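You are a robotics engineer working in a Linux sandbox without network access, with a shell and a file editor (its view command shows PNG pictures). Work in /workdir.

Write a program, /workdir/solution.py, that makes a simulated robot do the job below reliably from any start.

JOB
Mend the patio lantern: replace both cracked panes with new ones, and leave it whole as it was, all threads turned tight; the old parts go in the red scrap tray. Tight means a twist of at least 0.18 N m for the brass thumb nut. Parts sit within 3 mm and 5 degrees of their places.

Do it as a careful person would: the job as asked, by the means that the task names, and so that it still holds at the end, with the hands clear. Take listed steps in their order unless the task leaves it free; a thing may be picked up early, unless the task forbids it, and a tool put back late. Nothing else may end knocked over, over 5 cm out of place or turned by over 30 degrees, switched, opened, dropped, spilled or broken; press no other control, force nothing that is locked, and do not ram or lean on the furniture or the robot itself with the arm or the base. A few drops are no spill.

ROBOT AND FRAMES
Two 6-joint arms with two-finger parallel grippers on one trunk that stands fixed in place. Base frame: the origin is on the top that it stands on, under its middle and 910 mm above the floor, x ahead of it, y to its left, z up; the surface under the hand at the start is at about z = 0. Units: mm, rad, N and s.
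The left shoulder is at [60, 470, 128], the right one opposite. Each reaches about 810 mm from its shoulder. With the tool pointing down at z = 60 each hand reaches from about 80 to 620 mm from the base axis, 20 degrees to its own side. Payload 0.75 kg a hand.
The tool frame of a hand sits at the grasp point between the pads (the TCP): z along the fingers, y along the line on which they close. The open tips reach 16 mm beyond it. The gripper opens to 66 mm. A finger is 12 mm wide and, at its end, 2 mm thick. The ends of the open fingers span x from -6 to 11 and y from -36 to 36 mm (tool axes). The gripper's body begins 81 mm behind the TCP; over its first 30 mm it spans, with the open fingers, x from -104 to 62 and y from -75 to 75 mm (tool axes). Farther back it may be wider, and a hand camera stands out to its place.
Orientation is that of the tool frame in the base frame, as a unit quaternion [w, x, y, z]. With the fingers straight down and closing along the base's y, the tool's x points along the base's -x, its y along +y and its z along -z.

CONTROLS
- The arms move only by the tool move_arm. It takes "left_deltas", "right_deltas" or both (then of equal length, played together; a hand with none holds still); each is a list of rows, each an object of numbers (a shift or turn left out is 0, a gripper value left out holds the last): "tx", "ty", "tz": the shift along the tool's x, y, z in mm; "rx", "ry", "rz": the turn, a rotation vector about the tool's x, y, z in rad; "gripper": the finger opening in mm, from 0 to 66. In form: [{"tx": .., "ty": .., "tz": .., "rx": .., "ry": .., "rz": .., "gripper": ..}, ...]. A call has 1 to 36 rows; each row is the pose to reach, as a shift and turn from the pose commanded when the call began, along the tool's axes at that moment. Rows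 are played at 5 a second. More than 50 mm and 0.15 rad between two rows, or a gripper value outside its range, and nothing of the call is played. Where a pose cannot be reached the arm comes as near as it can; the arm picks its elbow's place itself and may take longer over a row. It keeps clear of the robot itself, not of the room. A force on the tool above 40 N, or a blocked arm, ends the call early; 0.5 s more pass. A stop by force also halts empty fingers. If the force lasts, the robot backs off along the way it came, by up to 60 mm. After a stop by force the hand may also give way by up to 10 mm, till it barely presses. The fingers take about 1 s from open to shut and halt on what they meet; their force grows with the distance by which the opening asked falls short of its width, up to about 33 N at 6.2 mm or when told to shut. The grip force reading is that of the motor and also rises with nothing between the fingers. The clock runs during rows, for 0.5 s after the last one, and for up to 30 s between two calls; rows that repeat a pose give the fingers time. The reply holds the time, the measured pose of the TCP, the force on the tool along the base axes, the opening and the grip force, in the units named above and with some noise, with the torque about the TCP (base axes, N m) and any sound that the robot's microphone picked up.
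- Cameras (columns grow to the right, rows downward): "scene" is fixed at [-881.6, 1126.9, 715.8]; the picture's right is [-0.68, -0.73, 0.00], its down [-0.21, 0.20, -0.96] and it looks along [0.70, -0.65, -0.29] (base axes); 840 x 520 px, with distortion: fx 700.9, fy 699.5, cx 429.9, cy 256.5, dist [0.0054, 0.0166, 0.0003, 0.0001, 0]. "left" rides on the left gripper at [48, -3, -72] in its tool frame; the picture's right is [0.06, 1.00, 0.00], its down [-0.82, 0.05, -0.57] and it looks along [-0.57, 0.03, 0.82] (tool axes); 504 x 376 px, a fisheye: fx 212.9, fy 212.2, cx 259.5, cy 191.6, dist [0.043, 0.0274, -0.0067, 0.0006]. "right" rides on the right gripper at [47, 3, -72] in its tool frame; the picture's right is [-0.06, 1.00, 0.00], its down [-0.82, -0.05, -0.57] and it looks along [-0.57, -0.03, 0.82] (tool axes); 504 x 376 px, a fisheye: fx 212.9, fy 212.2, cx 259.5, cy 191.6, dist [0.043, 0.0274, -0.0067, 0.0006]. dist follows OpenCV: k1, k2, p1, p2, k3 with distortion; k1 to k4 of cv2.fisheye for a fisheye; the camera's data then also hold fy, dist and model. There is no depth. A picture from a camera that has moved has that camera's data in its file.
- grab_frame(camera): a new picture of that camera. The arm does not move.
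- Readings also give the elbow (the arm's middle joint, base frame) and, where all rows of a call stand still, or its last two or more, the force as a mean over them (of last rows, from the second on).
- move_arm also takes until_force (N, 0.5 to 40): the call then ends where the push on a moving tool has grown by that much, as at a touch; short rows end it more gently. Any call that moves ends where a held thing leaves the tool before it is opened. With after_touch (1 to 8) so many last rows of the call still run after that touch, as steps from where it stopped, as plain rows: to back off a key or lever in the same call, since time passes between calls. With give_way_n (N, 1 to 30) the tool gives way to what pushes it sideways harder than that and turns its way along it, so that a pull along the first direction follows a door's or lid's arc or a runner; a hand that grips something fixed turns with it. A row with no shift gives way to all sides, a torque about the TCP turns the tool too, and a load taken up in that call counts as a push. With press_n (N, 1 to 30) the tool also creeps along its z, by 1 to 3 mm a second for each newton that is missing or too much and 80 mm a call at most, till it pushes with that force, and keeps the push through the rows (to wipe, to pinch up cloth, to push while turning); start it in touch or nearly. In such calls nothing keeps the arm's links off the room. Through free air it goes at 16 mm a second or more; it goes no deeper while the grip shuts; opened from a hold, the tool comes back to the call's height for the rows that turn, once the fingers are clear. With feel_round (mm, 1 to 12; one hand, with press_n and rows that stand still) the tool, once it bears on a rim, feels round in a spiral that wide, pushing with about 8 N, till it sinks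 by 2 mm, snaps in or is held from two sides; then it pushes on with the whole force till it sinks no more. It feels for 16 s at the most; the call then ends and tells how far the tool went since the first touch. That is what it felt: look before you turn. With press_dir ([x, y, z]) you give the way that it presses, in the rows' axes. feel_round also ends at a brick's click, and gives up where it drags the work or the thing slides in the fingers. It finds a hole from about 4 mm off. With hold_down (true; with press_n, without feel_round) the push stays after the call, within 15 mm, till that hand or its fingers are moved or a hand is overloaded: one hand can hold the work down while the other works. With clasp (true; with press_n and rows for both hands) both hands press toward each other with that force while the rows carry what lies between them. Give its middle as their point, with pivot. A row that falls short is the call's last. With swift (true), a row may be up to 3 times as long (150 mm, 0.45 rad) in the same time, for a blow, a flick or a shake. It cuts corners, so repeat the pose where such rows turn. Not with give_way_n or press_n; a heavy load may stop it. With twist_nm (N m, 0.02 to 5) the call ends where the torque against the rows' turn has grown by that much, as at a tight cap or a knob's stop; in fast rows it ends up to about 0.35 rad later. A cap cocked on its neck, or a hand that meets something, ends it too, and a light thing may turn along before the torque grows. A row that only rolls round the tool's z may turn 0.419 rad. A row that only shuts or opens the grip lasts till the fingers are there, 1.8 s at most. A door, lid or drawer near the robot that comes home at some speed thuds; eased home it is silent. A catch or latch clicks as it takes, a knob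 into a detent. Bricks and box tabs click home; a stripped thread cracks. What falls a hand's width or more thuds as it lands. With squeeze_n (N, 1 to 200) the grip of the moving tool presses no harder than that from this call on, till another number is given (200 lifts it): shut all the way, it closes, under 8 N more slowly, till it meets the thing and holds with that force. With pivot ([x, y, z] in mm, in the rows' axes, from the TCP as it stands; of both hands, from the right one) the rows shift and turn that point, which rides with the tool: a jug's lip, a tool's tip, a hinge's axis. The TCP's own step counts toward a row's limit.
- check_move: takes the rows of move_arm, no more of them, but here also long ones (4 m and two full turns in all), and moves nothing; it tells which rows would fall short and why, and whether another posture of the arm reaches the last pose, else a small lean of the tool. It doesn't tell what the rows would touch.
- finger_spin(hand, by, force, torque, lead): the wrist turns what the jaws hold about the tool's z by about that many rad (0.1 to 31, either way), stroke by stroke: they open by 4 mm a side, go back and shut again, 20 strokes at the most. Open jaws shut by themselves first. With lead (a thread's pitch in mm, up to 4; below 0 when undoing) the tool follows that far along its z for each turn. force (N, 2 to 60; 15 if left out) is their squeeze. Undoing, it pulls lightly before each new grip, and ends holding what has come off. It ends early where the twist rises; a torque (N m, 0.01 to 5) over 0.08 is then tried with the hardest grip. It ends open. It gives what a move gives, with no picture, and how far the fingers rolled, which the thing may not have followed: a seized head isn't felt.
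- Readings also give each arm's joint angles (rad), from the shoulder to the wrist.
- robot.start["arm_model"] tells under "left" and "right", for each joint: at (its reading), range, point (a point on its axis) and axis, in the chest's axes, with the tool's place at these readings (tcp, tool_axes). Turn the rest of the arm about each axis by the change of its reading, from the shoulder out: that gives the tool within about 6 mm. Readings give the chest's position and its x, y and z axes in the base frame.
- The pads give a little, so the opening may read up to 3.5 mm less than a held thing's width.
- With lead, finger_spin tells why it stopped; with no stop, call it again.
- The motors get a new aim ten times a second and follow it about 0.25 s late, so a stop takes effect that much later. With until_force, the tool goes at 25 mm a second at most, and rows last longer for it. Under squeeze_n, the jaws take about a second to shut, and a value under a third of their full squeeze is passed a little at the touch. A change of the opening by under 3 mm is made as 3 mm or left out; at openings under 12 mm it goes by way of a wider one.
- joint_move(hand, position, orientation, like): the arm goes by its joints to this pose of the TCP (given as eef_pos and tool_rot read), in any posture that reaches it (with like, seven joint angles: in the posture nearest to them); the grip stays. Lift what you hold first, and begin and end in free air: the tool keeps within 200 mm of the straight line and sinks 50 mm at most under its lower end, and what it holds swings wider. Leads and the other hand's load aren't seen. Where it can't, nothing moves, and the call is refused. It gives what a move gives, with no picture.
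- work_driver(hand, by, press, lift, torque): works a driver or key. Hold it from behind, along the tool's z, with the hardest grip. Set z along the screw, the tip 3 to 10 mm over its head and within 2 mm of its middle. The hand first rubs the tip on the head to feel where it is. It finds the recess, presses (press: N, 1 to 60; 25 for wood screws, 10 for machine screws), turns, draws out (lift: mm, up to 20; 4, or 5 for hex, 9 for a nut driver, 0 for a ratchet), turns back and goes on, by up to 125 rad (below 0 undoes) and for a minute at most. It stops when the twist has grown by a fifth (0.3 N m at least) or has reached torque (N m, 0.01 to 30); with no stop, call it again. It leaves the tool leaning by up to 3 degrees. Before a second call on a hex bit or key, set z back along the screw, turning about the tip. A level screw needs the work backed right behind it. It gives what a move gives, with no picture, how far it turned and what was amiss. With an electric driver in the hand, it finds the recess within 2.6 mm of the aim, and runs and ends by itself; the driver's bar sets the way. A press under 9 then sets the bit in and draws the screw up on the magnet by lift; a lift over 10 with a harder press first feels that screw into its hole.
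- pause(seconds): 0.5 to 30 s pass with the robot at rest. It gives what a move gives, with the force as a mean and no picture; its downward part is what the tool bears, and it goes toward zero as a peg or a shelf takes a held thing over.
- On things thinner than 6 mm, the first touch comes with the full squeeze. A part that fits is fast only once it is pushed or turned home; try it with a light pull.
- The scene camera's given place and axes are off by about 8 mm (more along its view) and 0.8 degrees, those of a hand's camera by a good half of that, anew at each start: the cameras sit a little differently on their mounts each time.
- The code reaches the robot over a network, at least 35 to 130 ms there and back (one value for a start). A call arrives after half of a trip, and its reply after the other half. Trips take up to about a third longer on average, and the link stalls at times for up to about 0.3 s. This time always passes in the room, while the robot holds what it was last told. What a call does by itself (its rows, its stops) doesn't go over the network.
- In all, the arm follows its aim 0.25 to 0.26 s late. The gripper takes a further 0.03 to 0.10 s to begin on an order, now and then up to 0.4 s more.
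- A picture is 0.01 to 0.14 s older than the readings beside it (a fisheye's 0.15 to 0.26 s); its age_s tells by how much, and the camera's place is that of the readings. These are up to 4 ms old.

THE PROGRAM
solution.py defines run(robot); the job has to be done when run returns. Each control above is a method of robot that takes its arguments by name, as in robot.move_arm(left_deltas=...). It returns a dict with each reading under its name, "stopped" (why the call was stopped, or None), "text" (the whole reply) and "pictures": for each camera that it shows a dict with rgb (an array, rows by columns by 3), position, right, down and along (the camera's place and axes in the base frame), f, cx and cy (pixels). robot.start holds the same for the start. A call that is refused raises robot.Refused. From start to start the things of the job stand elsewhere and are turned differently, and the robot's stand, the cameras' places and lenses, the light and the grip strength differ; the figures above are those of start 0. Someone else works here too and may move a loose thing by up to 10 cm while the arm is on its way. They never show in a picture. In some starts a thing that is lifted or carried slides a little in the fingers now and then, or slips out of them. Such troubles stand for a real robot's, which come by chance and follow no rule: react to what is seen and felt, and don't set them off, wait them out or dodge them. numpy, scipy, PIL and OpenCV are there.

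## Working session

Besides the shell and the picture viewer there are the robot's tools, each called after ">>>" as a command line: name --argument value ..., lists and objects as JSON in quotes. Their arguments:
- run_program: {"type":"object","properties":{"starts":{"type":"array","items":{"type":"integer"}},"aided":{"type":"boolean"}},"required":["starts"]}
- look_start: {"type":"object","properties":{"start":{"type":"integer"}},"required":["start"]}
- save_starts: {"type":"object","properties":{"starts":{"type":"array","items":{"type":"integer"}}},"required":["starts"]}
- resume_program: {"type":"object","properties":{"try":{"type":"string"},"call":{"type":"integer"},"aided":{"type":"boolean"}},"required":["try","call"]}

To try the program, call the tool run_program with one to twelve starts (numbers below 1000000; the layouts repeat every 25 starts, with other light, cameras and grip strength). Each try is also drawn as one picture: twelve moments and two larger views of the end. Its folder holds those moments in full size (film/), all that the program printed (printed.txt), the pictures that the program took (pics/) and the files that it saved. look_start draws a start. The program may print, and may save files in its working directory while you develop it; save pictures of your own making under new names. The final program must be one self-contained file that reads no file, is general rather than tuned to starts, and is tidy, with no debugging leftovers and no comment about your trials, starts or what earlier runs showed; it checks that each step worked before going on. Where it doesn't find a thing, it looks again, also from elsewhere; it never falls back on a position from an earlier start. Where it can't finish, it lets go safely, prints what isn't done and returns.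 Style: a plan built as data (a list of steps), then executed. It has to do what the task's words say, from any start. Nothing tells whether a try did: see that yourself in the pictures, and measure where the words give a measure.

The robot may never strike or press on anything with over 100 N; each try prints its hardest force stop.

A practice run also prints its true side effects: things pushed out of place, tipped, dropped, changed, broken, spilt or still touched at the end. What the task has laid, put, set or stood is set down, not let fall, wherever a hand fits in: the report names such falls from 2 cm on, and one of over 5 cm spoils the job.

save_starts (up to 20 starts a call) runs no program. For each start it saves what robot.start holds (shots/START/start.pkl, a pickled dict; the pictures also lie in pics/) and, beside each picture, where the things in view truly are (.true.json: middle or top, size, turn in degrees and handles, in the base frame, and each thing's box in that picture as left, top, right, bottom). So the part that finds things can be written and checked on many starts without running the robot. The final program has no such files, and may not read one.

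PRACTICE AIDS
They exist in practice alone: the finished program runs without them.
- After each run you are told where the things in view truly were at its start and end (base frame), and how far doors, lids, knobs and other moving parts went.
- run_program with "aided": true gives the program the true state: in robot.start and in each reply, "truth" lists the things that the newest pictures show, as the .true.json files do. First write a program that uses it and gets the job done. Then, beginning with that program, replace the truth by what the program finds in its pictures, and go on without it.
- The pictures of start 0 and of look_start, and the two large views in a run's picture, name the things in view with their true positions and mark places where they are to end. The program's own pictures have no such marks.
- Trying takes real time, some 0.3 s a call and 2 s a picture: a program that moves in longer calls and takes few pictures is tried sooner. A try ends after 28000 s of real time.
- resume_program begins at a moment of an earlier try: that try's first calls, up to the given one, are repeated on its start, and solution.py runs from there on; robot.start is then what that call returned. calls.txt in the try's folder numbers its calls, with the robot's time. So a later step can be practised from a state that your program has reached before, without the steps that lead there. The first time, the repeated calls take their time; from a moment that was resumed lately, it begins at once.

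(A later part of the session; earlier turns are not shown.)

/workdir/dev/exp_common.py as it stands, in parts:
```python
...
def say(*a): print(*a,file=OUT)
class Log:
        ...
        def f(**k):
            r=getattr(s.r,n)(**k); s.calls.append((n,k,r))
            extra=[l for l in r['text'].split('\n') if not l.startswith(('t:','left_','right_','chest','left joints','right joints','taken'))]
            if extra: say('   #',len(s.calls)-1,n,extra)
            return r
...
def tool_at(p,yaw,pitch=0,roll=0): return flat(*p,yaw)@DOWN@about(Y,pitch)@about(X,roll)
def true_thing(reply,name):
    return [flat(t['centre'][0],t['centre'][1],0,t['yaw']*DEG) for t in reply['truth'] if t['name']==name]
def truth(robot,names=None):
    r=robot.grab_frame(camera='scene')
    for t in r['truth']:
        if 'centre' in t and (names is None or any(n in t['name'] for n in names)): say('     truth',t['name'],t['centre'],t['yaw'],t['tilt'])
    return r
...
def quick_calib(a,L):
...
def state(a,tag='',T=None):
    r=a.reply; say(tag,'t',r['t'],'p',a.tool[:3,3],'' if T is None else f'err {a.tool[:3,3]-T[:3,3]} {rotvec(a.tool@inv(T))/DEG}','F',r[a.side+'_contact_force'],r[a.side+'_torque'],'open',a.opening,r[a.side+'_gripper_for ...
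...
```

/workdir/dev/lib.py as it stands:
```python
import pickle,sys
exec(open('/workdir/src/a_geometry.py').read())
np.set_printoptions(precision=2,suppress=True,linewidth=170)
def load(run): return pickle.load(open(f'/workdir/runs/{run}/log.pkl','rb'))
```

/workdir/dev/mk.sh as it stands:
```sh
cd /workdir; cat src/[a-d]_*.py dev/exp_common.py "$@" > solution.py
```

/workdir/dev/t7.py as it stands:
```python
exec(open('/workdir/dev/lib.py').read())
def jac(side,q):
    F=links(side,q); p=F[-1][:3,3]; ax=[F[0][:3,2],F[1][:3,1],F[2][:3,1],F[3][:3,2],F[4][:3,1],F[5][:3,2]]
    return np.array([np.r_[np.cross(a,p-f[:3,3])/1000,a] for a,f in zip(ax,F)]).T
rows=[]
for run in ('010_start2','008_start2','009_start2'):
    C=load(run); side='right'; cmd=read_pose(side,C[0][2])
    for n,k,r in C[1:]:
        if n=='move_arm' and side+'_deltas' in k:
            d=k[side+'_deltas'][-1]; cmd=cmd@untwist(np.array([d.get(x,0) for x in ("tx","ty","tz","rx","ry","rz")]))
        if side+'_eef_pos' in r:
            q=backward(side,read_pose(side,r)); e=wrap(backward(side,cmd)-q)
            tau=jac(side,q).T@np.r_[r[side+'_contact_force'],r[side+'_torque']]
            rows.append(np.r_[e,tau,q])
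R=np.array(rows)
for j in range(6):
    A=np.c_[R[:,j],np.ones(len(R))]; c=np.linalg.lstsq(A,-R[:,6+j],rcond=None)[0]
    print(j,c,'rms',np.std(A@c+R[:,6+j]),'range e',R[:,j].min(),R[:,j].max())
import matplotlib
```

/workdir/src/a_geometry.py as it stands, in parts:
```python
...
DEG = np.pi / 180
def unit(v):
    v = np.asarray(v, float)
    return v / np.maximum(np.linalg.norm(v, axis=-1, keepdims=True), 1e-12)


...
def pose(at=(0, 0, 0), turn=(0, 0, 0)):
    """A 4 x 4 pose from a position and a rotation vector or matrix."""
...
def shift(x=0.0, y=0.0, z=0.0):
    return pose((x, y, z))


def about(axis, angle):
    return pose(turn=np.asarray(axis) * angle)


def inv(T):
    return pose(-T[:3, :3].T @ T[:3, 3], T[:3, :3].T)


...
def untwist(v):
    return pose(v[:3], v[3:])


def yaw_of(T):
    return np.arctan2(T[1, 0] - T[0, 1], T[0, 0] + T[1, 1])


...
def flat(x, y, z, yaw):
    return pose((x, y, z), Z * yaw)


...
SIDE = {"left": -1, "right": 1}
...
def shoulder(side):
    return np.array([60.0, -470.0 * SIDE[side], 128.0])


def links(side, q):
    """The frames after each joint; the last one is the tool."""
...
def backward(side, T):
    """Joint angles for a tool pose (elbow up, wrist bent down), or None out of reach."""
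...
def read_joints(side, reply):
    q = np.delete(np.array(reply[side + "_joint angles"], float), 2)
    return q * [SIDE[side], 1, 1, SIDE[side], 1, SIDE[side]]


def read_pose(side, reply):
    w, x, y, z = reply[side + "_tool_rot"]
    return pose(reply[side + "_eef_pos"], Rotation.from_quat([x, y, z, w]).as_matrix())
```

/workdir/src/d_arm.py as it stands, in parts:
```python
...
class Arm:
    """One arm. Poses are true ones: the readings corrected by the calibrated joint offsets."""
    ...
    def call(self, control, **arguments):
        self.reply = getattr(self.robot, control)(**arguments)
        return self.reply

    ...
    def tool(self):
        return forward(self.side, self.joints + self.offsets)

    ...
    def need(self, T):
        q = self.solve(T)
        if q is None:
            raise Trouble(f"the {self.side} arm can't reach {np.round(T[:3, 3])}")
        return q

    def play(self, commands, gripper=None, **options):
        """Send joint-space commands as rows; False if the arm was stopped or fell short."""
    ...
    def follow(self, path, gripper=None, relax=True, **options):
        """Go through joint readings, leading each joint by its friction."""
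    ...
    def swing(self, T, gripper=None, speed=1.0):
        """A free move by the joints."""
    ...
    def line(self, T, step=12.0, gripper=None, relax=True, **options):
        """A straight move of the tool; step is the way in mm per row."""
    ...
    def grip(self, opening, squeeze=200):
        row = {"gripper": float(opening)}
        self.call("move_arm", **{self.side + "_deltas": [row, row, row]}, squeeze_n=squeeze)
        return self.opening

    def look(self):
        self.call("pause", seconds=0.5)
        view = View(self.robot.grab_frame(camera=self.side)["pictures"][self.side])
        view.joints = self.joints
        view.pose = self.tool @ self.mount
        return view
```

```bash
cd /workdir && cat >> dev/t7.py <<'EOF'
EOF
sed -i 's/^import matplotlib//' dev/t7.py; cat >> dev/t7.py <<'EOF'
q=R[:,12:]
np.set_printoptions(precision=3,linewidth=200)
for j in range(6):
    A=np.c_[R[:,:6],np.ones(len(R)),np.sin(q[:,1]+0.196),np.sin(q[:,1]+q[:,2])]; c=np.linalg.lstsq(A,-R[:,6+j],rcond=None)[0]
    print(j,c,'rms',np.std(A@c+R[:,6+j]))
print(np.c_[R[:,:6]*1000,R[:,6:12]][20:75].round(1))
EOF
python3 dev/t7.py
```

```text
0 [135.69   0.23] rms 0.4755886197206753 range e -0.0487716893778658 0.04050790064045806
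1 [104.27   0.98] rms 2.4894698129183723 range e -0.042264984874401 0.031024290649391606
2 [206.61  -0.66] rms 1.4577993030828462 range e -0.03448177230031213 0.03343328054554462
3 [60.88 -0.3 ] rms 0.4426769295235842 range e -0.0471240195367546 0.04229928725306831
4 [70.57  0.1 ] rms 1.3120287453983737 range e -0.020745153812340433 0.01751914654909381
5 [ 5.18 -0.  ] rms 0.037201630832288474 range e -0.015086461388349015 0.013505054118799986
0 [94.167 -6.46   1.777 47.395  0.377  1.266 -0.302 -0.709  0.46 ] rms 0.27404129505529395
1 [-100.478  118.643  271.848  -14.159  108.913  -20.16    -7.715   -0.067    8.198] rms 1.127301900506285
2 [-85.205  28.348 305.073   0.167 193.246   4.968 -10.409  -2.322  11.015] rms 1.0848614750649417
3 [ 47.619   0.999   6.538  23.9     9.322 -11.413   0.043  -0.199   0.028] rms 0.13489994317358253
4 [-16.046 -43.983 102.016   8.797 111.267   9.435  -5.298  -1.775   5.458] rms 0.37330208087309935
5 [-1.965 -0.243 -0.381  1.447 -0.434  7.09   0.134  0.001 -0.148] rms 0.03375608651476984
[[ -4.9   2.9   5.4   6.2   0.2   3.6   0.6  -2.6  -1.4   0.    0.3  -0.1]
 [ -4.9   2.9   5.4   6.2   0.2   3.6   0.7  -2.3  -1.2   0.1   0.3  -0.1]
 [-13.2   8.2  -2.4   6.2   2.8  -4.8   1.5  -1.5   0.5   0.2   1.1  -0. ]
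 [-19.1  12.4  -8.7   0.8   3.2  -9.    2.2  -0.9   1.5   0.6   1.5   0.1]
 [-24.4  10.4  -5.2  -1.9  -7.9 -12.2   3.1  -1.    2.5   1.    2.4   0.1]
 [-27.7  13.3  -8.6  -7.3  -8.9 -13.8   3.6  -1.8   2.6   1.4   3.    0.1]
 [-32.1  16.5 -11.  -11.9  -9.6 -15.1   4.1  -2.7   2.7   1.8   3.8   0.1]
 [-35.8  16.6  -9.2 -20.  -14.  -12.7   4.5  -2.7   2.7   2.2   3.8   0.1]
 [-38.7  17.8  -7.3 -27.3 -17.9  -6.8   5.4  -3.    2.5   2.8   4.    0.1]
 [-42.7  26.  -12.1 -36.8 -16.8   0.7   6.   -4.1   2.1   3.3   4.3  -0.1]
 [-48.8  31.  -13.7 -47.1 -18.    3.2   7.2  -5.1   1.9   4.2   4.9  -0.1]
 [-47.8  29.9 -11.7 -47.1 -18.9   7.    6.8  -4.5   2.2   4.    4.8  -0.1]
 [-32.6  19.   -2.  -33.5 -20.7   5.5   4.8  -4.1   1.3   2.4   3.5  -0.1]
 [-18.1 -20.3   0.2  -9.7   0.5 -11.2   2.2   3.1   3.    1.    1.    0.2]
 [ -4.9 -19.5   6.4   6.9  -0.8  -2.6   0.1  -0.6  -1.5  -0.   -1.    0. ]
 [ -6.1 -13.9  -3.4   6.4  -1.2  -2.    0.3   0.7   0.6   0.2   0.2   0. ]
 [ -6.8 -14.   -2.7   8.3  -1.1  -2.4   0.5   0.    0.    0.3   0.1   0. ]
 [ -2.2 -17.4  10.9   7.   -4.3  -2.3  -0.4  -0.2  -0.2  -0.1  -0.2   0.1]
 [ -2.1 -17.   10.4   7.   -4.1  -2.3   0.1  -0.3  -0.6  -0.   -0.4   0. ]
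 [ -2.2 -11.4  14.4  10.1   0.1  -6.2  -0.8  -1.3  -2.   -0.4  -1.    0. ]
 [ -2.1 -11.1  13.8  10.1   0.3  -6.1  -0.3  -1.6  -2.   -0.2  -0.9  -0. ]
 [  4.1 -17.   22.7  14.6  -3.   -2.   -0.6  -3.   -4.7  -0.5  -2.3   0. ]
 [ 10.9 -18.5  25.8  17.8  -1.5  -1.7  -1.6  -3.9  -5.7  -1.   -2.6   0. ]
 [ 15.5 -21.1  30.5  26.2  -3.1  -3.6  -2.7  -2.8  -4.7  -1.4  -2.4   0. ]
 [ 21.4 -21.6  33.4  30.1  -4.5  -3.9  -3.7  -3.3  -5.6  -1.9  -2.8   0.1]
 [ 26.2 -17.9  31.4  35.3  -2.6  -3.8  -4.2  -3.8  -6.1  -2.2  -2.9   0. ]
 [ 34.3 -12.6  26.   37.3   4.1  -2.7  -4.9  -4.   -6.5  -2.6  -3.1   0.1]
 [ 38.6  -9.1  26.4  39.4   6.5  -2.6  -5.6  -3.9  -6.2  -2.9  -2.9   0. ]
 [ 40.5  -2.   32.   42.3   5.   -4.5  -5.9  -4.9  -6.8  -3.1  -2.9   0. ]
 [ -1.3   0.2  -1.2   1.5   2.4  -0.9  -0.1  -0.4  -0.7  -0.1  -0.2   0. ]
 [ -6.4  -8.8   0.8  13.   -2.2  -3.4  -0.4  -0.    0.1  -0.1   0.1  -0. ]
 [ -6.4  -8.8   1.1  13.   -2.5  -3.4   0.1   0.2   0.1   0.   -0.   -0. ]
 [ -3.8  -4.8  -6.8   6.2   1.   -4.    0.1   1.1   2.2  -0.1   1.2  -0. ]
 [ -3.9  -5.6  -4.3   6.2  -0.6  -4.3  -0.    0.5   1.3  -0.    0.7   0. ]
 [ -2.7 -10.6   5.9   5.5  -3.7  -6.1   0.6   1.    1.9  -0.    1.3   0. ]
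 [ -2.1  -9.5   5.    4.8  -2.3  -5.7   0.3   0.7   1.5  -0.1   1.    0. ]
 [ -0.4 -35.6  19.3   5.5 -11.9  -5.4  -0.2  -0.2  -2.1   0.   -1.8   0. ]
 [ -4.2 -16.7  -0.6   9.2   5.5   0.4   0.3  -0.2  -2.    0.1  -1.5  -0. ]
 [ -4.4 -16.4  -1.4   9.2   5.9   0.2  -0.4  -0.6  -1.8  -0.1  -1.1  -0. ]
 [ -4.6 -22.2   5.7   6.9  -1.    6.5  -0.5  -0.2  -1.9  -0.1  -1.3  -0. ]
 [ -0.6  -4.5  -1.5   4.    2.4  -3.1  -0.3   0.   -0.7  -0.1  -0.5  -0. ]
 [ -0.5  -4.3  -1.8   3.9   2.4  -3.    0.1   0.2  -0.3   0.1  -0.3  -0. ]
 [ -4.2 -11.2   5.2   9.8  -8.4  -0.2   0.2   0.7   1.5  -0.    0.8   0. ]
 [ -3.9 -11.6   7.1   9.8  -9.9  -0.3   0.2   1.3   2.1  -0.1   1.   -0. ]
 [ -5.1  -9.4   1.7   9.1  -2.4  -5.3  -0.2   0.4   1.1  -0.    0.8  -0. ]
 [ -4.6 -16.    0.5   5.5   2.5   0.    0.2   0.2  -0.5   0.   -0.6   0. ]
 [ -3.8 -19.   -5.    8.1   6.    0.5   0.2  -0.5  -2.1   0.   -1.5   0. ]
 [ -5.1 -18.6   0.    5.6   1.8  -1.4  -0.4   0.4   0.4  -0.2   0.   -0. ]
 [ -5.5 -17.3   0.8   8.6   2.   -1.6  -0.1   0.4  -0.2  -0.   -0.5  -0.1]
 [ -5.1 -14.4  -1.3   8.   -1.4  -1.6  -0.1   0.8   1.8  -0.    1.    0. ]
 [ -4.5 -16.    8.4   6.6  -6.5   0.5   0.3   0.9   1.4   0.2   0.7  -0. ]
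 [ -4.1 -14.3   6.5   6.1  -3.5   0.7   0.1   0.8   1.3   0.1   0.7  -0. ]
 [ -4.  -19.5  -2.3   7.3   6.4  -4.4  -0.    0.   -0.4   0.   -0.4   0. ]
 [ -5.4 -16.4   0.6   7.1  -0.5  -1.8   0.2   0.6   0.4   0.1  -0.   -0. ]
 [ -2.1 -13.4   2.3   7.1   1.   -2.1   0.2  -0.3  -0.8   0.1  -0.6   0. ]]
```

```bash
cd /workdir && cat > dev/exp8.py <<'EOF'
KP=np.array([130,400,250,65,90,8.])
def jac(side,q):
    F=links(side,q); p=F[-1][:3,3]; ax=[F[0][:3,2],F[1][:3,1],F[2][:3,1],F[3][:3,2],F[4][:3,1],F[5][:3,2]]
    return np.array([np.cross(a,p-f[:3,3])/1000 for a,f in zip(ax,F)]).T
def lan(robot):
    t=[t for t in truth(robot,['patio'])['truth'] if 'patio' in t['name']][0]; return flat(*t['centre'][:2],0,t['yaw']*DEG)
def pivot(robot,a,L,c,angle,tip=3.0*DEG):
    G=inv(L)@a.tool; d=unit(c); axis=np.cross(Z,d)
    def place(th,an): return L@pose(c)@about(Z,an)@about(axis,th)@pose(-c)
    extra=np.zeros(3)
    def cmd(th,an,load):
        P=place(th,an); q=a.need(P@G); F=load*(P[:3,:3]@d*11+Z*3)+extra
        return q+jac(a.side,q).T@F/KP
    n=int(abs(angle)/(8*DEG))+1
    stages=[[(tip*s,0,s) for s in np.linspace(0.1,1,8)],[(tip,0,1)]]+[[(tip,angle*(i+s)/n,1) for s in np.linspace(0.2,1,5)] for i in range(n)]
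    for st in stages:
        a.follow([cmd(*s) for s in st],relax=False); T=place(*st[-1][:2])@G
        state(a,f'{st[-1][1]/DEG:.0f}',T); truth(robot,['patio'])
        e=T[:3,3]-a.tool[:3,3]; extra=extra+0.4*e*[1,1,0]
    path=[]
    for s in np.linspace(0.9,0,8):
        extra=extra*0.7; path.append(cmd(tip*s,angle,s))
    a.follow(path); state(a,'down',place(0,angle)@G); P=place(0,angle); say('expected',P[:3,3],yaw_of(P)/DEG)
    return lan(robot)
def main(robot):
    L=true_thing(robot.start,'patio lantern')[0]
    a=Arm(robot,'right'); b=Arm(robot,'left'); b.swing(tool_at((300,470,326),0))
    L=quick_calib(a,L); c=L[:3,3]; az=np.arctan2(*(c-shoulder('right'))[1::-1])
    a.sag=np.array([0,.012,-.002,0,.003,0])
    T=tool_at((c[0],c[1],255),az); a.swing(T,60); a.line(T)
    T=tool_at((c[0],c[1],192),az); a.line(T,6); state(a,'down',T); a.look()
    a.grip(0); state(a,'gripped',T); a.look()
    L=pivot(robot,a,L,np.array([68,68,0.]),25*DEG)
    L=pivot(robot,a,L,np.array([-68,-68,0.]),-25*DEG)
    L=pivot(robot,a,L,np.array([-68,-68,0.]),25*DEG)
    L=pivot(robot,a,L,np.array([68,68,0.]),-25*DEG)
    a.grip(60); state(a,'open',T); truth(robot,['patio'])
    a.line(shift(0,0,60)@a.tool)
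EOF
sh dev/mk.sh dev/exp8.py
```

```text
(no output)
```

>>> run_program --starts '[2]' --aided true

```text
start 2: the program ran to its end; ended at 115 s after 88 calls; force stops 0; side effects: none; picture: runs/012_start2/film.png
truly, at the start (base frame, mm): patio lantern middle [219.0, -54.0, 85.0], turned -19.0 degrees; lantern pane middle [298.0, -253.0, 65.0], turned 87.0 degrees; lantern pane middle [245.0, -250.0, 65.0], turned 87.0 degrees; lantern pane middle [235.0, -6.0, 85.0], turned -19.0 degrees; lantern pane middle [172.0, -38.0, 85.0], turned 71.0 degrees; lantern frame middle [219.0, -54.0, 148.0], turned -19.0 degrees; lantern roof middle [219.0, -54.0, 189.0], turned -19.0 degrees; brass thumb nut middle [153.0, -86.0, 165.0], turned -19.0 degrees; brass thumb nut middle [286.0, -21.0, 165.0], turned -19.0 degrees; cracked pane middle [203.0, -101.0, 85.0], turned -19.0 degrees; cracked pane middle [267.0, -70.0, 85.0], turned 71.0 degrees; scrap tray top [257.0, 259.0, 4.0], turned 79.0 degrees; pane block middle [272.0, -252.0, 17.0], turned 87.0 degrees; red scrap tray middle [257.0, 259.0, 15.0], turned 79.0 degrees
truly, at the end (base frame, mm): patio lantern middle [217.0, -52.0, 85.0], turned -14.0 degrees; lantern pane middle [297.0, -260.0, 65.0], turned 84.0 degrees; lantern pane middle [245.0, -255.0, 65.0], turned 84.0 degrees; lantern pane middle [229.0, -4.0, 85.0], turned -14.0 degrees; lantern pane middle [168.0, -40.0, 85.0], turned 76.0 degrees; lantern frame middle [217.0, -52.0, 148.0], turned -14.0 degrees; lantern roof middle [217.0, -52.0, 189.0], turned -14.0 degrees; brass thumb nut middle [153.0, -91.0, 165.0], turned -14.0 degrees; brass thumb nut middle [280.0, -14.0, 165.0], turned -14.0 degrees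; cracked pane middle [205.0, -101.0, 85.0], turned -14.0 degrees; cracked pane middle [265.0, -64.0, 85.0], turned 76.0 degrees; scrap tray top [257.0, 259.0, 4.0], turned 79.0 degrees; pane block middle [271.0, -257.0, 17.0], turned 84.0 degrees; red scrap tray middle [257.0, 259.0, 15.0], turned 79.0 degrees; leaflet middle [-173.0, -169.0, 133.0], turned 87.0 degrees
```

```bash
cd /workdir && cat runs/012_start2/out.txt | cut -c1-220
```

```text
mount [ 1.24  4.22 -0.08 -0.48 -0.16 -0.23] 0.9047619047619048
offsets [-1.62 -0.52  0.22  3.41  1.42 -2.48] [-0.02  0.02 -0.  ] res [0.24 0.41 0.6  0.46 0.19 0.17]
down t 56.8 p [219.91 -53.12 191.24] err [ 0.92  0.86 -0.76] [-0.05 -0.36 -0.05] F [0.8, 1.6, 0.2] [0.05, 0.01, 0.02] open 60.4 0.1
gripped t 59.5 p [218.72 -52.72 192.95] err [-0.27  1.26  0.95] [ 0.04 -0.3  -0.03] F [-0.5, 3.7, 2.1] [-0.22, -0.19, -0.06] open 33.3 32.5
0 t 62.8 p [228.52 -47.38 197.48] err [ 0.61  0.86 -0.22] [ 0.2  -0.36  0.23] F [-13.8, -12.4, -4.6] [0.02, 0.34, 0.02] open 33.3 32.8
     truth patio lantern [224.0, -51.0, 90.0] -18.0 3
0 t 63.6 p [229.02 -47.18 197.67] err [ 1.11  1.06 -0.03] [ 0.37 -0.39  0.22] F [-11.0, -5.5, -4.2] [-0.24, 0.5, 0.07] open 33.3 32.8
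     truth patio lantern [224.0, -51.0, 90.0] -19.0 3
6 t 65.4 p [233.31 -53.76 197.67] err [ 0.98  2.71 -0.03] [ 0.46 -0.5  -0.05] F [-7.7, -0.5, -0.6] [-0.06, 0.23, 0.02] open 33.3 33.0
     truth patio lantern [229.0, -58.0, 90.0] -12.0 3
12 t 67.0 p [239.04 -62.18 197.33] err [ 1.42  1.98 -0.37] [ 0.47 -0.28  0.03] F [-5.3, 3.4, 2.3] [-0.03, 0.18, 0.01] open 33.3 32.7
     truth patio lantern [235.0, -66.0, 89.0] -6.0 3
19 t 68.6 p [244.31 -69.96 196.18] err [ 0.59  1.28 -1.53] [ 0.24 -0.54 -0.16] F [-3.2, 1.6, 0.4] [-0.02, 0.11, -0.05] open 33.3 32.9
     truth patio lantern [242.0, -73.0, 88.0] 0.0 2
25 t 70.3 p [251.27 -74.36 196.09] err [ 0.73  3.25 -1.61] [ 0.13 -0.6  -0.01] F [-3.4, 0.4, -1.5] [0.04, 0.14, 0.01] open 33.3 33.0
     truth patio lantern [249.0, -78.0, 88.0] 7.0 2
down t 73.1 p [245.01 -81.36 193.88] err [0.91 4.19 0.93] [ 0.91 -0.58 -0.36] F [3.9, 9.6, -1.1] [0.32, 0.34, -0.15] open 33.3 33.1
expected [244.87 -86.58   0.  ] 5.950929356136429
     truth patio lantern [247.0, -81.0, 86.0] 6.0 1
0 t 75.4 p [239.25 -89.67 197.84] err [ 0.71 -0.32 -0.73] [-0.61 -0.06 -0.39] F [11.7, 15.1, 0.1] [0.12, -0.18, 0.01] open 33.3 32.7
     truth patio lantern [244.0, -85.0, 90.0] 6.0 3
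0 t 76.2 p [238.14 -90.08 198.11] err [-0.39 -0.73 -0.46] [-0.7  -0.15  0.09] F [10.2, 12.0, 0.4] [0.39, -0.45, 0.04] open 33.3 33.3
     truth patio lantern [243.0, -85.0, 90.0] 6.0 4
-6 t 77.8 p [243.16 -95.91 198.18] err [-2.29 -0.5  -0.39] [-0.43  0.14  0.33] F [9.3, 14.0, 1.9] [-0.08, 0.0, 0.02] open 33.3 32.6
     truth patio lantern [249.0, -91.0, 90.0] 0.0 4
-12 t 79.5 p [ 247.48 -102.37  197.89] err [-4.19 -0.18 -0.68] [-0.24  0.16  0.47] F [10.2, 12.6, 1.0] [-0.06, 0.24, 0.0] open 33.3 32.8
     truth patio lantern [254.0, -98.0, 90.0] -6.0 4
-19 t 81.1 p [ 254.49 -108.29  196.8 ] err [-2.62  1.31 -1.77] [-0.29  0.53 -0.21] F [9.3, 12.8, 0.3] [0.17, 0.37, -0.11] open 33.3 33.2
     truth patio lantern [260.0, -106.0, 89.0] -13.0 3
-25 t 82.7 p [ 258.99 -115.67  196.55] err [-2.73  1.9  -2.02] [-0.21  0.25  0.24] F [7.9, 11.9, -1.1] [0.35, 0.54, 0.08] open 33.3 32.1
     truth patio lantern [264.0, -113.0, 88.0] -18.0 2
down t 85.6 p [ 265.23 -111.32  193.7 ] err [-5.73  1.74 -0.19] [-0.03  0.16  0.31] F [-5.2, -1.1, -3.5] [-0.05, -0.31, -0.12] open 33.3 33.0
expected [ 272.91 -113.58    0.  ] -18.999999999999996
     truth patio lantern [267.0, -111.0, 85.0] -19.0 0
0 t 87.8 p [ 255.87 -116.35  197.73] err [-0.13 -0.52 -0.64] [-0.62 -0.3  -0.18] F [13.3, 11.6, 1.1] [-0.02, -0.33, -0.01] open 33.3 32.7
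     truth patio lantern [263.0, -114.0, 90.0] -18.0 3
0 t 88.7 p [ 255.05 -117.02  198.34] err [-0.95 -1.2  -0.03] [-0.52 -0.25  0.24] F [13.0, 10.4, 0.8] [0.0, -0.31, -0.03] open 33.3 32.9
     truth patio lantern [262.0, -114.0, 90.0] -18.0 3
6 t 90.3 p [ 249.08 -109.39  198.22] err [-2.41 -1.56 -0.15] [-0.55 -0.25  0.5 ] F [6.0, -0.8, -4.5] [-0.09, -0.11, -0.01] open 33.3 33.1
     truth patio lantern [256.0, -106.0, 90.0] -12.0 3
12 t 91.9 p [ 244.38 -102.72  197.62] err [-1.75 -2.34 -0.75] [-0.46 -0.2   0.06] F [3.8, -1.5, -3.9] [-0.18, -0.03, -0.02] open 33.3 32.9
     truth patio lantern [250.0, -100.0, 89.0] -6.0 3
19 t 93.6 p [239.   -95.15 196.85] err [-0.99 -1.6  -1.52] [-0.62 -0.05 -0.07] F [4.4, 2.8, -8.1] [0.15, -0.2, -0.02] open 33.3 33.2
     truth patio lantern [244.0, -93.0, 88.0] 0.0 2
25 t 95.2 p [232.1  -89.19 196.13] err [-1.06 -1.74 -2.24] [-0.64 -0.11 -0.15] F [2.7, 1.0, -6.7] [-0.03, 0.16, -0.06] open 33.3 33.8
     truth patio lantern [237.0, -87.0, 88.0] 6.0 2
down t 98.0 p [238.75 -83.6  194.03] err [-0.87 -4.14  0.33] [-1.01 -0.2  -0.22] F [-5.9, -10.9, -6.8] [0.0, -0.24, -0.06] open 33.3 33.2
expected [241.09 -78.42   0.  ] 5.999999999999997
     truth patio lantern [240.0, -85.0, 86.0] 6.0 0
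0 t 100.3 p [244.4  -73.8  198.62] err [-0.82  1.81 -0.16] [ 0.2  -0.17  0.56] F [-11.2, -15.9, -6.0] [-0.08, 0.32, 0.05] open 33.3 32.9
     truth patio lantern [243.0, -80.0, 90.0] 7.0 4
0 t 101.1 p [247.71 -73.13 198.45] err [ 2.49  2.48 -0.33] [ 0.6  -0.58  0.06] F [-3.5, -2.5, -21.6] [-0.04, 0.29, 0.01] open 33.3 33.3
     truth patio lantern [248.0, -78.0, 89.0] 6.0 3
-6 t 102.7 p [254.72 -73.24 194.69] err [16.29 -4.04 -4.09] [-0.55 -1.64 -0.24] F [0.1, -12.7, -10.8] [0.07, 0.19, 0.29] open 33.1 33.3
     truth patio lantern [256.0, -75.0, 85.0] 4.0 0
-12 t 104.4 p [248.43 -66.69 197.94] err [16.04 -4.6  -0.84] [-0.44 -1.84 -0.69] F [4.2, -15.0, -7.2] [-0.13, -0.42, 0.13] open 33.1 32.4
     truth patio lantern [249.0, -75.0, 89.0] -2.0 3
-19 t 106.0 p [225.31 -52.05 197.05] err [-1.84  2.31 -1.73] [-0.19 -0.5   1.11] F [0.0, -14.6, -9.0] [0.0, -0.57, 0.16] open 33.1 33.1
     truth patio lantern [225.0, -58.0, 87.0] -6.0 2
-25 t 107.7 p [220.01 -46.07 196.64] err [-2.78  0.04 -2.14] [-0.31 -0.43  2.14] F [-0.6, -14.0, -6.0] [-0.12, -0.21, 0.38] open 33.3 32.1
     truth patio lantern [219.0, -52.0, 87.0] -12.0 2
down t 110.5 p [216.13 -50.26 194.54] err [2.58 0.37 0.51] [ 0.07 -0.5  -0.14] F [5.3, 4.1, 3.1] [-0.01, 0.65, 0.01] open 33.1 33.3
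expected [214.09 -52.42   0.  ] -18.999999999999996
     truth patio lantern [217.0, -52.0, 85.0] -14.0 0
open t 112.1 p [213.35 -49.55 194.57] err [-5.63  4.43  2.57] [-0.31 -1.14 -0.17] F [-0.3, 1.1, 0.2] [0.1, -0.05, 0.02] open 60.1 0.0
     truth patio lantern [217.0, -52.0, 85.0] -14.0 0
```

```bash
cd /workdir && cat > dev/t8.py <<'EOF'
exec(open('/workdir/dev/lib.py').read())
import sys
C=load(sys.argv[1]); side=sys.argv[2]; t0,t1=float(sys.argv[3]),float(sys.argv[4]); cmd=read_pose(side,C[0][2])
np.set_printoptions(precision=3)
for i,(n,k,r) in enumerate(C[1:]):
    if n=='move_arm' and side+'_deltas' in k:
        d=k[side+'_deltas'][-1]; cmd=cmd@untwist(np.array([d.get(x,0) for x in ("tx","ty","tz","rx","ry","rz")]))
    if side+'_eef_pos' in r and t0<=r['t']<=t1:
        print(i+1,r['t'],n,len(k.get(side+'_deltas',[])),'cmd',backward(side,cmd),'e',np.round((backward(side,cmd)-read_joints(side,r))*1000),r[side+'_contact_force'],r['stopped'])
EOF
python3 dev/t8.py 012_start2 right 95 113
```

```text
68 95.2 move_arm 5 cmd [ 1.191  0.166  1.464 -0.07   1.431 -0.446] e [  4.  -3.  -7.  16.   9. -11.] [2.7, 1.0, -6.7] None
70 98.0 move_arm 11 cmd [ 1.17   0.226  1.384 -0.064  1.478 -0.456] e [ -3.  -6.  -5.   9. -18.  -7.] [-5.9, -10.9, -6.8] None
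72 100.3 move_arm 8 cmd [ 1.149  0.307  1.252 -0.069  1.571 -0.465] e [-15.   2. -15.  -6. -16.   3.] [-11.2, -15.9, -6.0] None
74 101.1 move_arm 1 cmd [ 1.147  0.279  1.252 -0.076  1.565 -0.457] e [-14. -30. -13. -10. -16.   7.] [-3.5, -2.5, -21.6] None
76 102.7 move_arm 5 cmd [ 1.168  0.317  1.237 -0.068  1.582 -0.331] e [ 13.  -9. -14.  19.  -5.  23.] [0.1, -12.7, -10.8] None
78 104.4 move_arm 5 cmd [ 1.203  0.332  1.216 -0.046  1.592 -0.205] e [ 30.  -3. -11.  36.  -5.  15.] [4.2, -15.0, -7.2] None
80 106.0 move_arm 5 cmd [ 1.237  0.35   1.189 -0.024  1.602 -0.08 ] e [ 17.  -6. -10.  32.  -9.  14.] [0.0, -14.6, -9.0] None
82 107.7 move_arm 5 cmd [ 1.244  0.372  1.156 -0.025  1.615  0.043] e [ 10.   0. -20.  24.  -5.  33.] [-0.6, -14.0, -6.0] None
84 110.5 move_arm 11 cmd [ 1.257  0.302  1.271 -0.073  1.538  0.07 ] e [  4. -14.   4.  11.  -0.  -0.] [5.3, 4.1, 3.1] None
86 112.1 move_arm 3 cmd [ 1.257  0.302  1.271 -0.073  1.538  0.07 ] e [ -1. -14.   4.   7.  -1.  -0.] [-0.3, 1.1, 0.2] None
```

View /workdir/runs/012_start2/film.png

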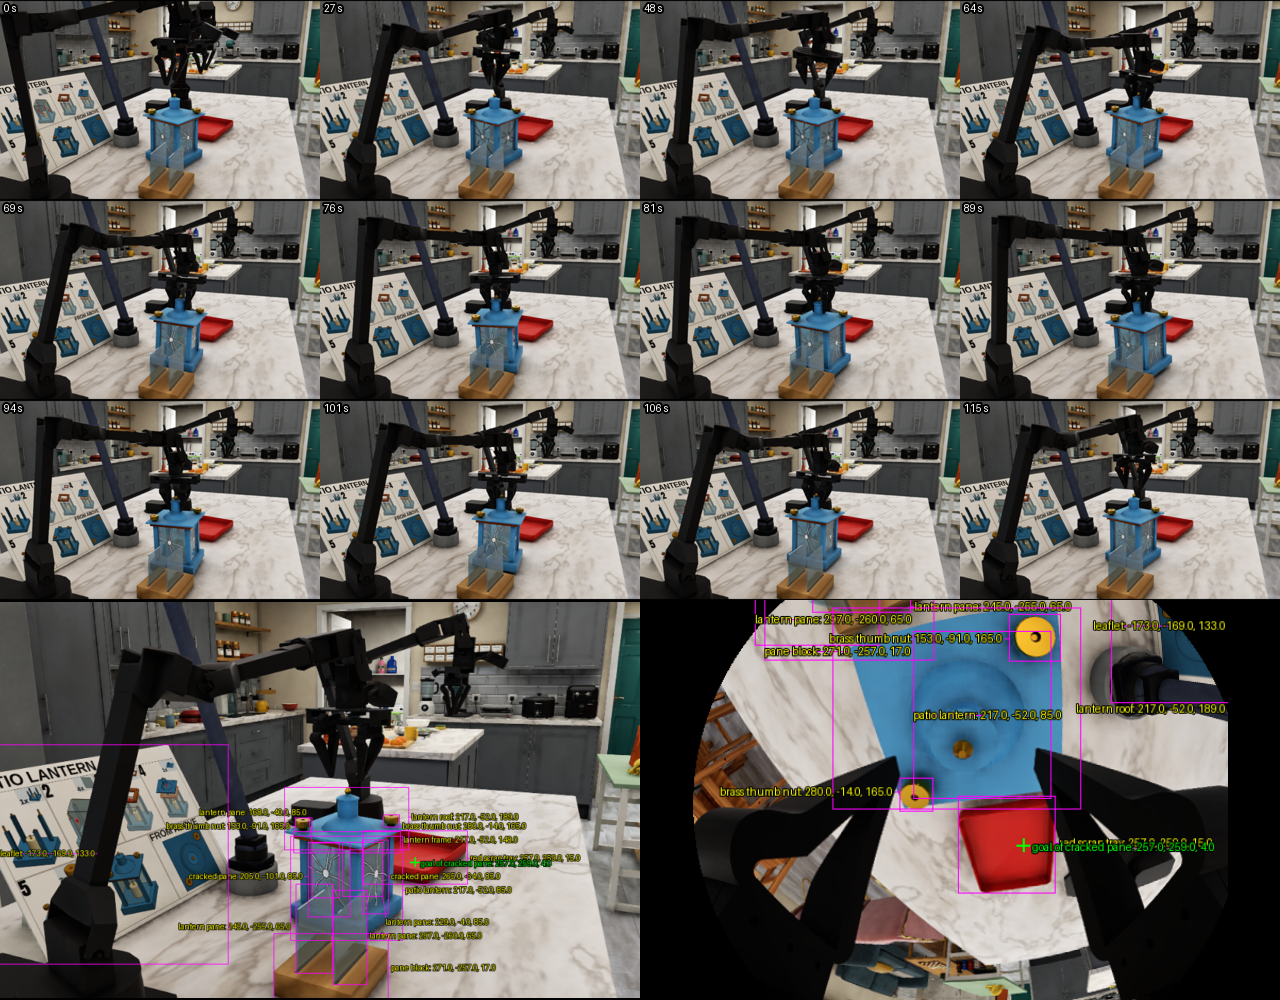

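```bash
cd /workdir && cat > dev/exp9.py <<'EOF'
def jm(a,T):
    x,y,z,w=Rotation.from_matrix(T[:3,:3]).as_quat()
    a.call('joint_move',hand=a.side,position=list(map(float,T[:3,3])),orientation=[float(v) for v in (w,x,y,z)]); a.command=T
def main(robot):
    data=[]
    for side in ('right','left'):
        a=Arm(robot,side); sg=SIDE[side]
        jm(a,tool_at((300,-400*sg,300),0)); say('jm',a.tool[:3,3],a.reply['text'][-200:].replace('\n','|'))
        for r,az,z in ((220,0,120),(300,0.3,250),(350,-0.3,60),(420,0,150),(470,0.2,250),(520,0,160),(470,-0.2,60)):
            p=shoulder(side)+[r*np.cos(az),r*np.sin(az)*sg,z-128]; T=tool_at(p,az*sg); q=a.need(T); a.swing(T)
            E=[]
            for s in (1,-1,1,-1):
                d=s*np.array([.02,.045,-.04,.03,.03,.03])
                a.play([q-d]*3+[q-d*u for u in np.linspace(.85,0,7)]); E.append((a.joints-q)*np.sign(d)*0+(a.joints-q))
            E=np.array(E)*1000; sag=E.mean(0); f=(E[1::2].mean(0)-E[0::2].mean(0))/2*[1,1,-1,1,1,1]
            say(side,r,z,'q',q[[1,2,4]],'sag',sag.round(1),'fric',f.round(1),'rep',np.abs(E[:2]-E[2:]).mean(0).round(1)); data.append((side,q,E))
        a.swing(tool_at((300,-400*sg,300),0))
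    pickle.dump(data,open('fr.pkl','wb'))
EOF
sh dev/mk.sh dev/exp9.py
```

```text
(no output)
```

>>> run_program --starts '[2,13]' --aided true

```text
start 2: the program ran to its end; ended at 193 s after 74 calls; force stops 0; side effects: none; picture: runs/013_start2/film.png
truly, at the start (base frame, mm): patio lantern middle [219.0, -54.0, 85.0], turned -19.0 degrees; lantern pane middle [298.0, -253.0, 65.0], turned 87.0 degrees; lantern pane middle [245.0, -250.0, 65.0], turned 87.0 degrees; lantern pane middle [235.0, -6.0, 85.0], turned -19.0 degrees; lantern pane middle [172.0, -38.0, 85.0], turned 71.0 degrees; lantern frame middle [219.0, -54.0, 148.0], turned -19.0 degrees; lantern roof middle [219.0, -54.0, 189.0], turned -19.0 degrees; brass thumb nut middle [153.0, -86.0, 165.0], turned -19.0 degrees; brass thumb nut middle [286.0, -21.0, 165.0], turned -19.0 degrees; cracked pane middle [203.0, -101.0, 85.0], turned -19.0 degrees; cracked pane middle [267.0, -70.0, 85.0], turned 71.0 degrees; scrap tray top [257.0, 259.0, 4.0], turned 79.0 degrees; pane block middle [272.0, -252.0, 17.0], turned 87.0 degrees; red scrap tray middle [257.0, 259.0, 15.0], turned 79.0 degrees
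truly, at the end (base frame, mm): patio lantern middle [219.0, -54.0, 85.0], turned -19.0 degrees; lantern pane middle [298.0, -253.0, 65.0], turned 87.0 degrees; lantern pane middle [245.0, -250.0, 65.0], turned 87.0 degrees; lantern pane middle [235.0, -6.0, 85.0], turned -19.0 degrees; lantern pane middle [172.0, -38.0, 85.0], turned 71.0 degrees; lantern frame middle [219.0, -54.0, 148.0], turned -19.0 degrees; lantern roof middle [219.0, -54.0, 189.0], turned -19.0 degrees; brass thumb nut middle [153.0, -86.0, 165.0], turned -19.0 degrees; brass thumb nut middle [286.0, -21.0, 165.0], turned -19.0 degrees; cracked pane middle [203.0, -101.0, 85.0], turned -19.0 degrees; cracked pane middle [267.0, -70.0, 85.0], turned 71.0 degrees; scrap tray top [257.0, 259.0, 4.0], turned 79.0 degrees; pane block middle [272.0, -252.0, 17.0], turned 87.0 degrees; red scrap tray middle [257.0, 259.0, 15.0], turned 79.0 degrees

start 13: the program ran to its end; ended at 193 s after 74 calls; force stops 0; side effects: none; picture: runs/013_start13/film.png
truly, at the start (base frame, mm): patio lantern middle [192.0, -18.0, 85.0], turned 59.0 degrees; lantern pane middle [316.0, -205.0, 65.0], turned 118.0 degrees; lantern pane middle [269.0, -230.0, 65.0], turned 118.0 degrees; lantern pane middle [150.0, 8.0, 85.0], turned 59.0 degrees; lantern pane middle [167.0, -61.0, 85.0], turned 149.0 degrees; lantern frame middle [192.0, -18.0, 148.0], turned 59.0 degrees; lantern roof middle [192.0, -18.0, 189.0], turned 59.0 degrees; brass thumb nut middle [211.0, -90.0, 165.0], turned 59.0 degrees; brass thumb nut middle [174.0, 54.0, 165.0], turned 59.0 degrees; cracked pane middle [235.0, -44.0, 85.0], turned 59.0 degrees; cracked pane middle [218.0, 25.0, 85.0], turned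 149.0 degrees; scrap tray top [303.0, 216.0, 4.0], turned 91.0 degrees; pane block middle [293.0, -218.0, 17.0], turned 118.0 degrees; red scrap tray middle [303.0, 216.0, 15.0], turned 91.0 degrees
truly, at the end (base frame, mm): patio lantern middle [192.0, -18.0, 85.0], turned 59.0 degrees; lantern pane middle [316.0, -205.0, 65.0], turned 118.0 degrees; lantern pane middle [269.0, -230.0, 65.0], turned 118.0 degrees; lantern pane middle [150.0, 8.0, 85.0], turned 59.0 degrees; lantern pane middle [167.0, -61.0, 85.0], turned 149.0 degrees; lantern frame middle [192.0, -18.0, 148.0], turned 59.0 degrees; lantern roof middle [192.0, -18.0, 189.0], turned 59.0 degrees; brass thumb nut middle [211.0, -90.0, 165.0], turned 59.0 degrees; brass thumb nut middle [174.0, 54.0, 165.0], turned 59.0 degrees; cracked pane middle [235.0, -44.0, 85.0], turned 59.0 degrees; cracked pane middle [218.0, 25.0, 85.0], turned 149.0 degrees; scrap tray top [303.0, 216.0, 4.0], turned 91.0 degrees; pane block middle [293.0, -218.0, 17.0], turned 118.0 degrees; red scrap tray middle [303.0, 216.0, 15.0], turned 91.0 degrees
```

```bash
cd /workdir && cat runs/013_start*/out.txt | cut -c1-260
```

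```text
jm [ 303.9 -398.6  294.6] ght_joint angles: [0.288, -0.309, 0.0, 1.67, -0.002, 1.806, 0.283]|right_elbow: [27.2, -479.9, 431.8]|chest position: [-0.1, 0.1, 128.0]|chest axes: [[1.0, 0.0, 0.0], [0.0, 1.0, 0.0], [0.0, 0.0, 1.0]]
right 220 120 q [-0.39  2.33  1.2 ] sag [ 1.5  9.1  5.2 -1.6  1.7  2.1] fric [-0.6 13.8  9.1  4.8  5.2 -1.4] rep [3.8 4.2 4.  1.  1.8 2.2]
right 300 250 q [-0.19  1.71  1.62] sag [-1.2 13.9  5.6  0.2  1.7 -1.3] fric [ 2.8 15.3  7.4  3.   4.8  3.9] rep [2.2 3.4 3.4 0.5 4.  2.1]
right 350 60 q [0.12 2.01 1.01] sag [-1.2 19.9  4.2  0.8  1.9 -0.5] fric [ 3.4 17.7 10.3  2.   5.5  3.4] rep [2.2 1.7 1.1 6.  3.  3.8]
right 420 150 q [0.23 1.54 1.38] sag [ 2.  21.4  7.7 -1.9 -1.1  2.9] fric [ 1.7 19.   7.3  2.2  4.4  4.8] rep [2.2 1.7 1.6 6.1 2.  3.7]
right 470 250 q [0.43 0.89 1.82] sag [ 0.3 19.5 11.6 -0.  -2.4  2. ] fric [ 3.2 19.8  9.1  3.8  4.5  5.1] rep [2.  5.1 6.6 3.6 5.  2.9]
right 520 160 q [0.61 0.89 1.64] sag [-0.1 26.1  6.2 -0.5  0.8 -1.2] fric [ 1.8 21.7 11.7  3.5  5.   1. ] rep [1.4 1.6 4.3 2.9 4.  6.7]
right 470 60 q [0.47 1.46 1.2 ] sag [ 1.3 24.4  7.8 -2.1 -1.7  0.4] fric [ 3.8 20.7 10.7  2.7  5.8  2.8] rep [2.9 1.6 1.2 3.8 2.1 4.4]
jm [303.4 397.2 295.2] oint angles: [0.283, -0.323, 0.0, 1.681, 0.0, 1.799, 0.284]|right_elbow: [23.1, -481.0, 431.1]|chest position: [-0.1, 0.1, 128.0]|chest axes: [[1.0, 0.0001, 0.0], [-0.0001, 1.0, 0.0], [0.0, 0.0, 1.0]]
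left 220 120 q [-0.39  2.33  1.2 ] sag [ 0.3  9.6  4.8  1.1  2.2 -2. ] fric [-0.6 13.3  8.   4.3  4.2  0.8] rep [3.  2.  1.2 4.3 0.9 3.7]
left 300 250 q [-0.19  1.71  1.62] sag [ 0.3 12.4  7.7  0.6 -0.3  0.4] fric [ 2.2 14.6  7.9  4.1  3.5  2.4] rep [4.4 2.1 4.  2.7 3.3 4.3]
left 350 60 q [0.12 2.01 1.01] sag [-0.7 19.1  5.5  1.5  0.5 -2.1] fric [ 2.2 19.1  8.1  3.1  2.8  3.1] rep [0.5 1.6 2.6 1.6 0.8 2.6]
left 420 150 q [0.23 1.54 1.38] sag [-0.4 23.   5.5  0.  -0.4 -0.5] fric [ 2.7 18.2  7.7  2.1  4.5  2.2] rep [3.2 4.2 7.8 0.1 5.6 3.2]
left 470 250 q [0.43 0.89 1.82] sag [ 1.4 24.3  6.4 -1.4 -1.7  0.4] fric [ 1.1 21.7  8.6  5.   4.5  2.2] rep [2.3 0.9 5.  2.8 6.4 3.7]
left 520 160 q [0.61 0.89 1.64] sag [ 0.4 29.   5.7 -1.  -0.3 -2.1] fric [ 2.6 19.4 15.6  4.1  9.7  2.3] rep [1.  3.7 4.9 4.  3.6 1.9]
left 470 60 q [0.47 1.46 1.2 ] sag [ 0.3 22.1  9.  -0.6 -1.9 -0.3] fric [ 3.8 20.8  9.1  2.6  6.1  2.3] rep [2.  1.3 2.8 1.  4.  3.2]
jm [ 303.7 -397.5  295.5] |right_joint angles: [0.29, -0.311, 0.0, 1.669, 0.0, 1.805, 0.288]|right_elbow: [27.0, -480.1, 432.0]|chest position: [-0.1, 0.0, 128.0]|chest axes: [[1.0, 0.0, 0.0], [0.0, 1.0, 0.0], [0.0, 0.0, 1.0]]
right 220 120 q [-0.39  2.33  1.2 ] sag [ 0.2  7.   8.7  0.5 -2.6 -1.5] fric [ 1.8 11.7  9.6  2.7  4.9  0.3] rep [6.4 3.1 1.4 5.3 1.7 7.4]
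right 300 250 q [-0.19  1.71  1.62] sag [ 0.6 16.1  3.4 -2.6  3.2  0.9] fric [ 2.1 13.6  9.2  2.4  4.4  2.7] rep [1.3 1.9 3.5 2.  1.8 1.9]
right 350 60 q [0.12 2.01 1.01] sag [ 1.5 17.1  5.9 -2.1 -1.   3.2] fric [ 2.4 16.8  9.7  3.2  5.5  0.3] rep [1.  2.2 2.6 3.5 1.  1.7]
right 420 150 q [0.23 1.54 1.38] sag [ 0.6 21.6  5.5 -1.5  0.8 -2.1] fric [ 1.4 16.7  7.6  3.6  1.9  1.7] rep [1.4 2.4 2.3 1.  4.  1.6]
right 470 250 q [0.43 0.89 1.82] sag [-0.3 22.5  9.9 -0.5 -3.1  1.2] fric [ 3.3 18.   6.6  0.9  1.6  3.5] rep [1.  3.9 6.2 2.8 4.6 3.6]
right 520 160 q [0.61 0.89 1.64] sag [ 1.3 26.2  6.  -1.9  0.8  1.2] fric [ 1.9 19.4  9.4  4.1  3.   4.1] rep [ 1.7  1.9 10.1  1.9  6.7  2.8]
right 470 60 q [0.47 1.46 1.2 ] sag [ 0.4 21.8  9.1 -0.3 -2.3 -0.6] fric [ 2.9 20.6 10.1  2.3  4.3  2.6] rep [1.8 1.6 4.2 1.2 3.7 4.3]
jm [303.8 398.3 294.5] right_joint angles: [0.281, -0.333, 0.0, 1.688, 0.0, 1.798, 0.284]|right_elbow: [19.9, -482.0, 431.1]|chest position: [-0.1, 0.0, 128.0]|chest axes: [[1.0, 0.0, 0.0], [0.0, 1.0, 0.0], [0.0, 0.0, 1.0]]
left 220 120 q [-0.39  2.33  1.2 ] sag [ 1.2 10.6  4.  -2.1  1.5  3. ] fric [ 1.4 12.8  8.2  3.3  6.4  1.2] rep [2.9 3.7 3.1 2.1 1.1 1.7]
left 300 250 q [-0.19  1.71  1.62] sag [-0.6 14.5  6.1  1.5 -0.1 -1. ] fric [ 1.2 16.5  8.5  3.5  5.7  2.9] rep [4.1 1.5 1.5 4.9 1.3 2.9]
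left 350 60 q [0.12 2.01 1.01] sag [ 0.3 18.   4.8 -0.5  0.6  2. ] fric [ 1.9 17.   8.3  2.7  6.1  2.9] rep [1.6 1.9 0.9 0.  1.  0.6]
left 420 150 q [0.23 1.54 1.38] sag [-1.1 19.5 10.   1.1 -4.   0.2] fric [ 2.6 19.3  7.7  3.1  4.9  2.5] rep [1.4 1.4 3.9 0.1 2.  2.4]
left 470 250 q [0.43 0.89 1.82] sag [-0.9 26.8  3.5  0.3  1.3 -1.5] fric [ 0.8 21.6  7.6  5.8  5.1  3.1] rep [2.2 1.9 3.6 1.1 2.8 1.9]
left 520 160 q [0.61 0.89 1.64] sag [-0.9 26.1  8.8  1.  -2.4 -0.9] fric [ 1.7 20.1  4.   3.1  2.4  2.8] rep [0.7 3.9 5.8 6.  4.8 1.6]
left 470 60 q [0.47 1.46 1.2 ] sag [-0.8 24.7  7.   0.7 -0.6  0.1] fric [ 2.9 20.3  6.6  1.5  4.2  2.8] rep [1.  1.7 3.7 1.2 6.1 2.2]
```

```bash
cd /workdir && cat > dev/t9.py <<'EOF'
exec(open('/workdir/dev/lib.py').read())
D=sum((pickle.load(open(f'/workdir/runs/013_start{s}/fr.pkl','rb')) for s in (2,13)),[])
q=np.array([d[1] for d in D]); E=np.array([d[2] for d in D]); sag=E.mean(1); f=(E[:,1::2].mean(1)-E[:,0::2].mean(1))/2*[1,1,-1,1,1,1]
A=np.c_[np.sin(q[:,1]+0.196),np.sin(q[:,1]+q[:,2])]
for nm,Yv in (('sag',sag),('f',f)):
  for j in range(6):
    c=np.linalg.lstsq(A,Yv[:,j],rcond=None)[0]; print(nm,j,c,np.std(A@c-Yv[:,j]),'const',Yv[:,j].mean(),Yv[:,j].std())
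EOF
python3 dev/t9.py
```

```text
sag 0 [-0.25  0.3 ] 0.9116817810462536 const 0.19986909445885415 0.914579117206793
sag 1 [17.52 14.03] 1.6595548037429577 const 19.50715863851633 5.8535212652078945
sag 2 [2.33 6.09] 1.8994409747421617 const 6.614385897506073 2.0747176701538415
sag 3 [-0.26 -0.34] 1.210397410977878 const -0.4123822089385148 1.2143721334558462
sag 4 [-2.53  0.58] 1.6100884605084897 const -0.33122011690634284 1.795441080601242
sag 5 [-0.42  0.22] 1.59573889830737 const 0.08009665959649707 1.6005182283604915
f 0 [1.67 1.56] 0.9568925328453023 const 2.0852222848747193 1.0730437608061545
f 1 [ 8.36 15.61] 1.3811014010691633 const 17.8349339335438 2.8933230457779207
f 2 [0.74 8.84] 2.042199055127412 const 8.699695899184423 1.9754089130961086
f 3 [-0.45  3.53] 1.027842503237551 const 3.197954583147543 1.058363902723009
f 4 [-0.36  5.02] 1.5954557199811092 const 4.673710105872994 1.549496821633267
f 5 [1.91 1.86] 1.2012850843493887 const 2.4392573766616 1.362035005294053
```

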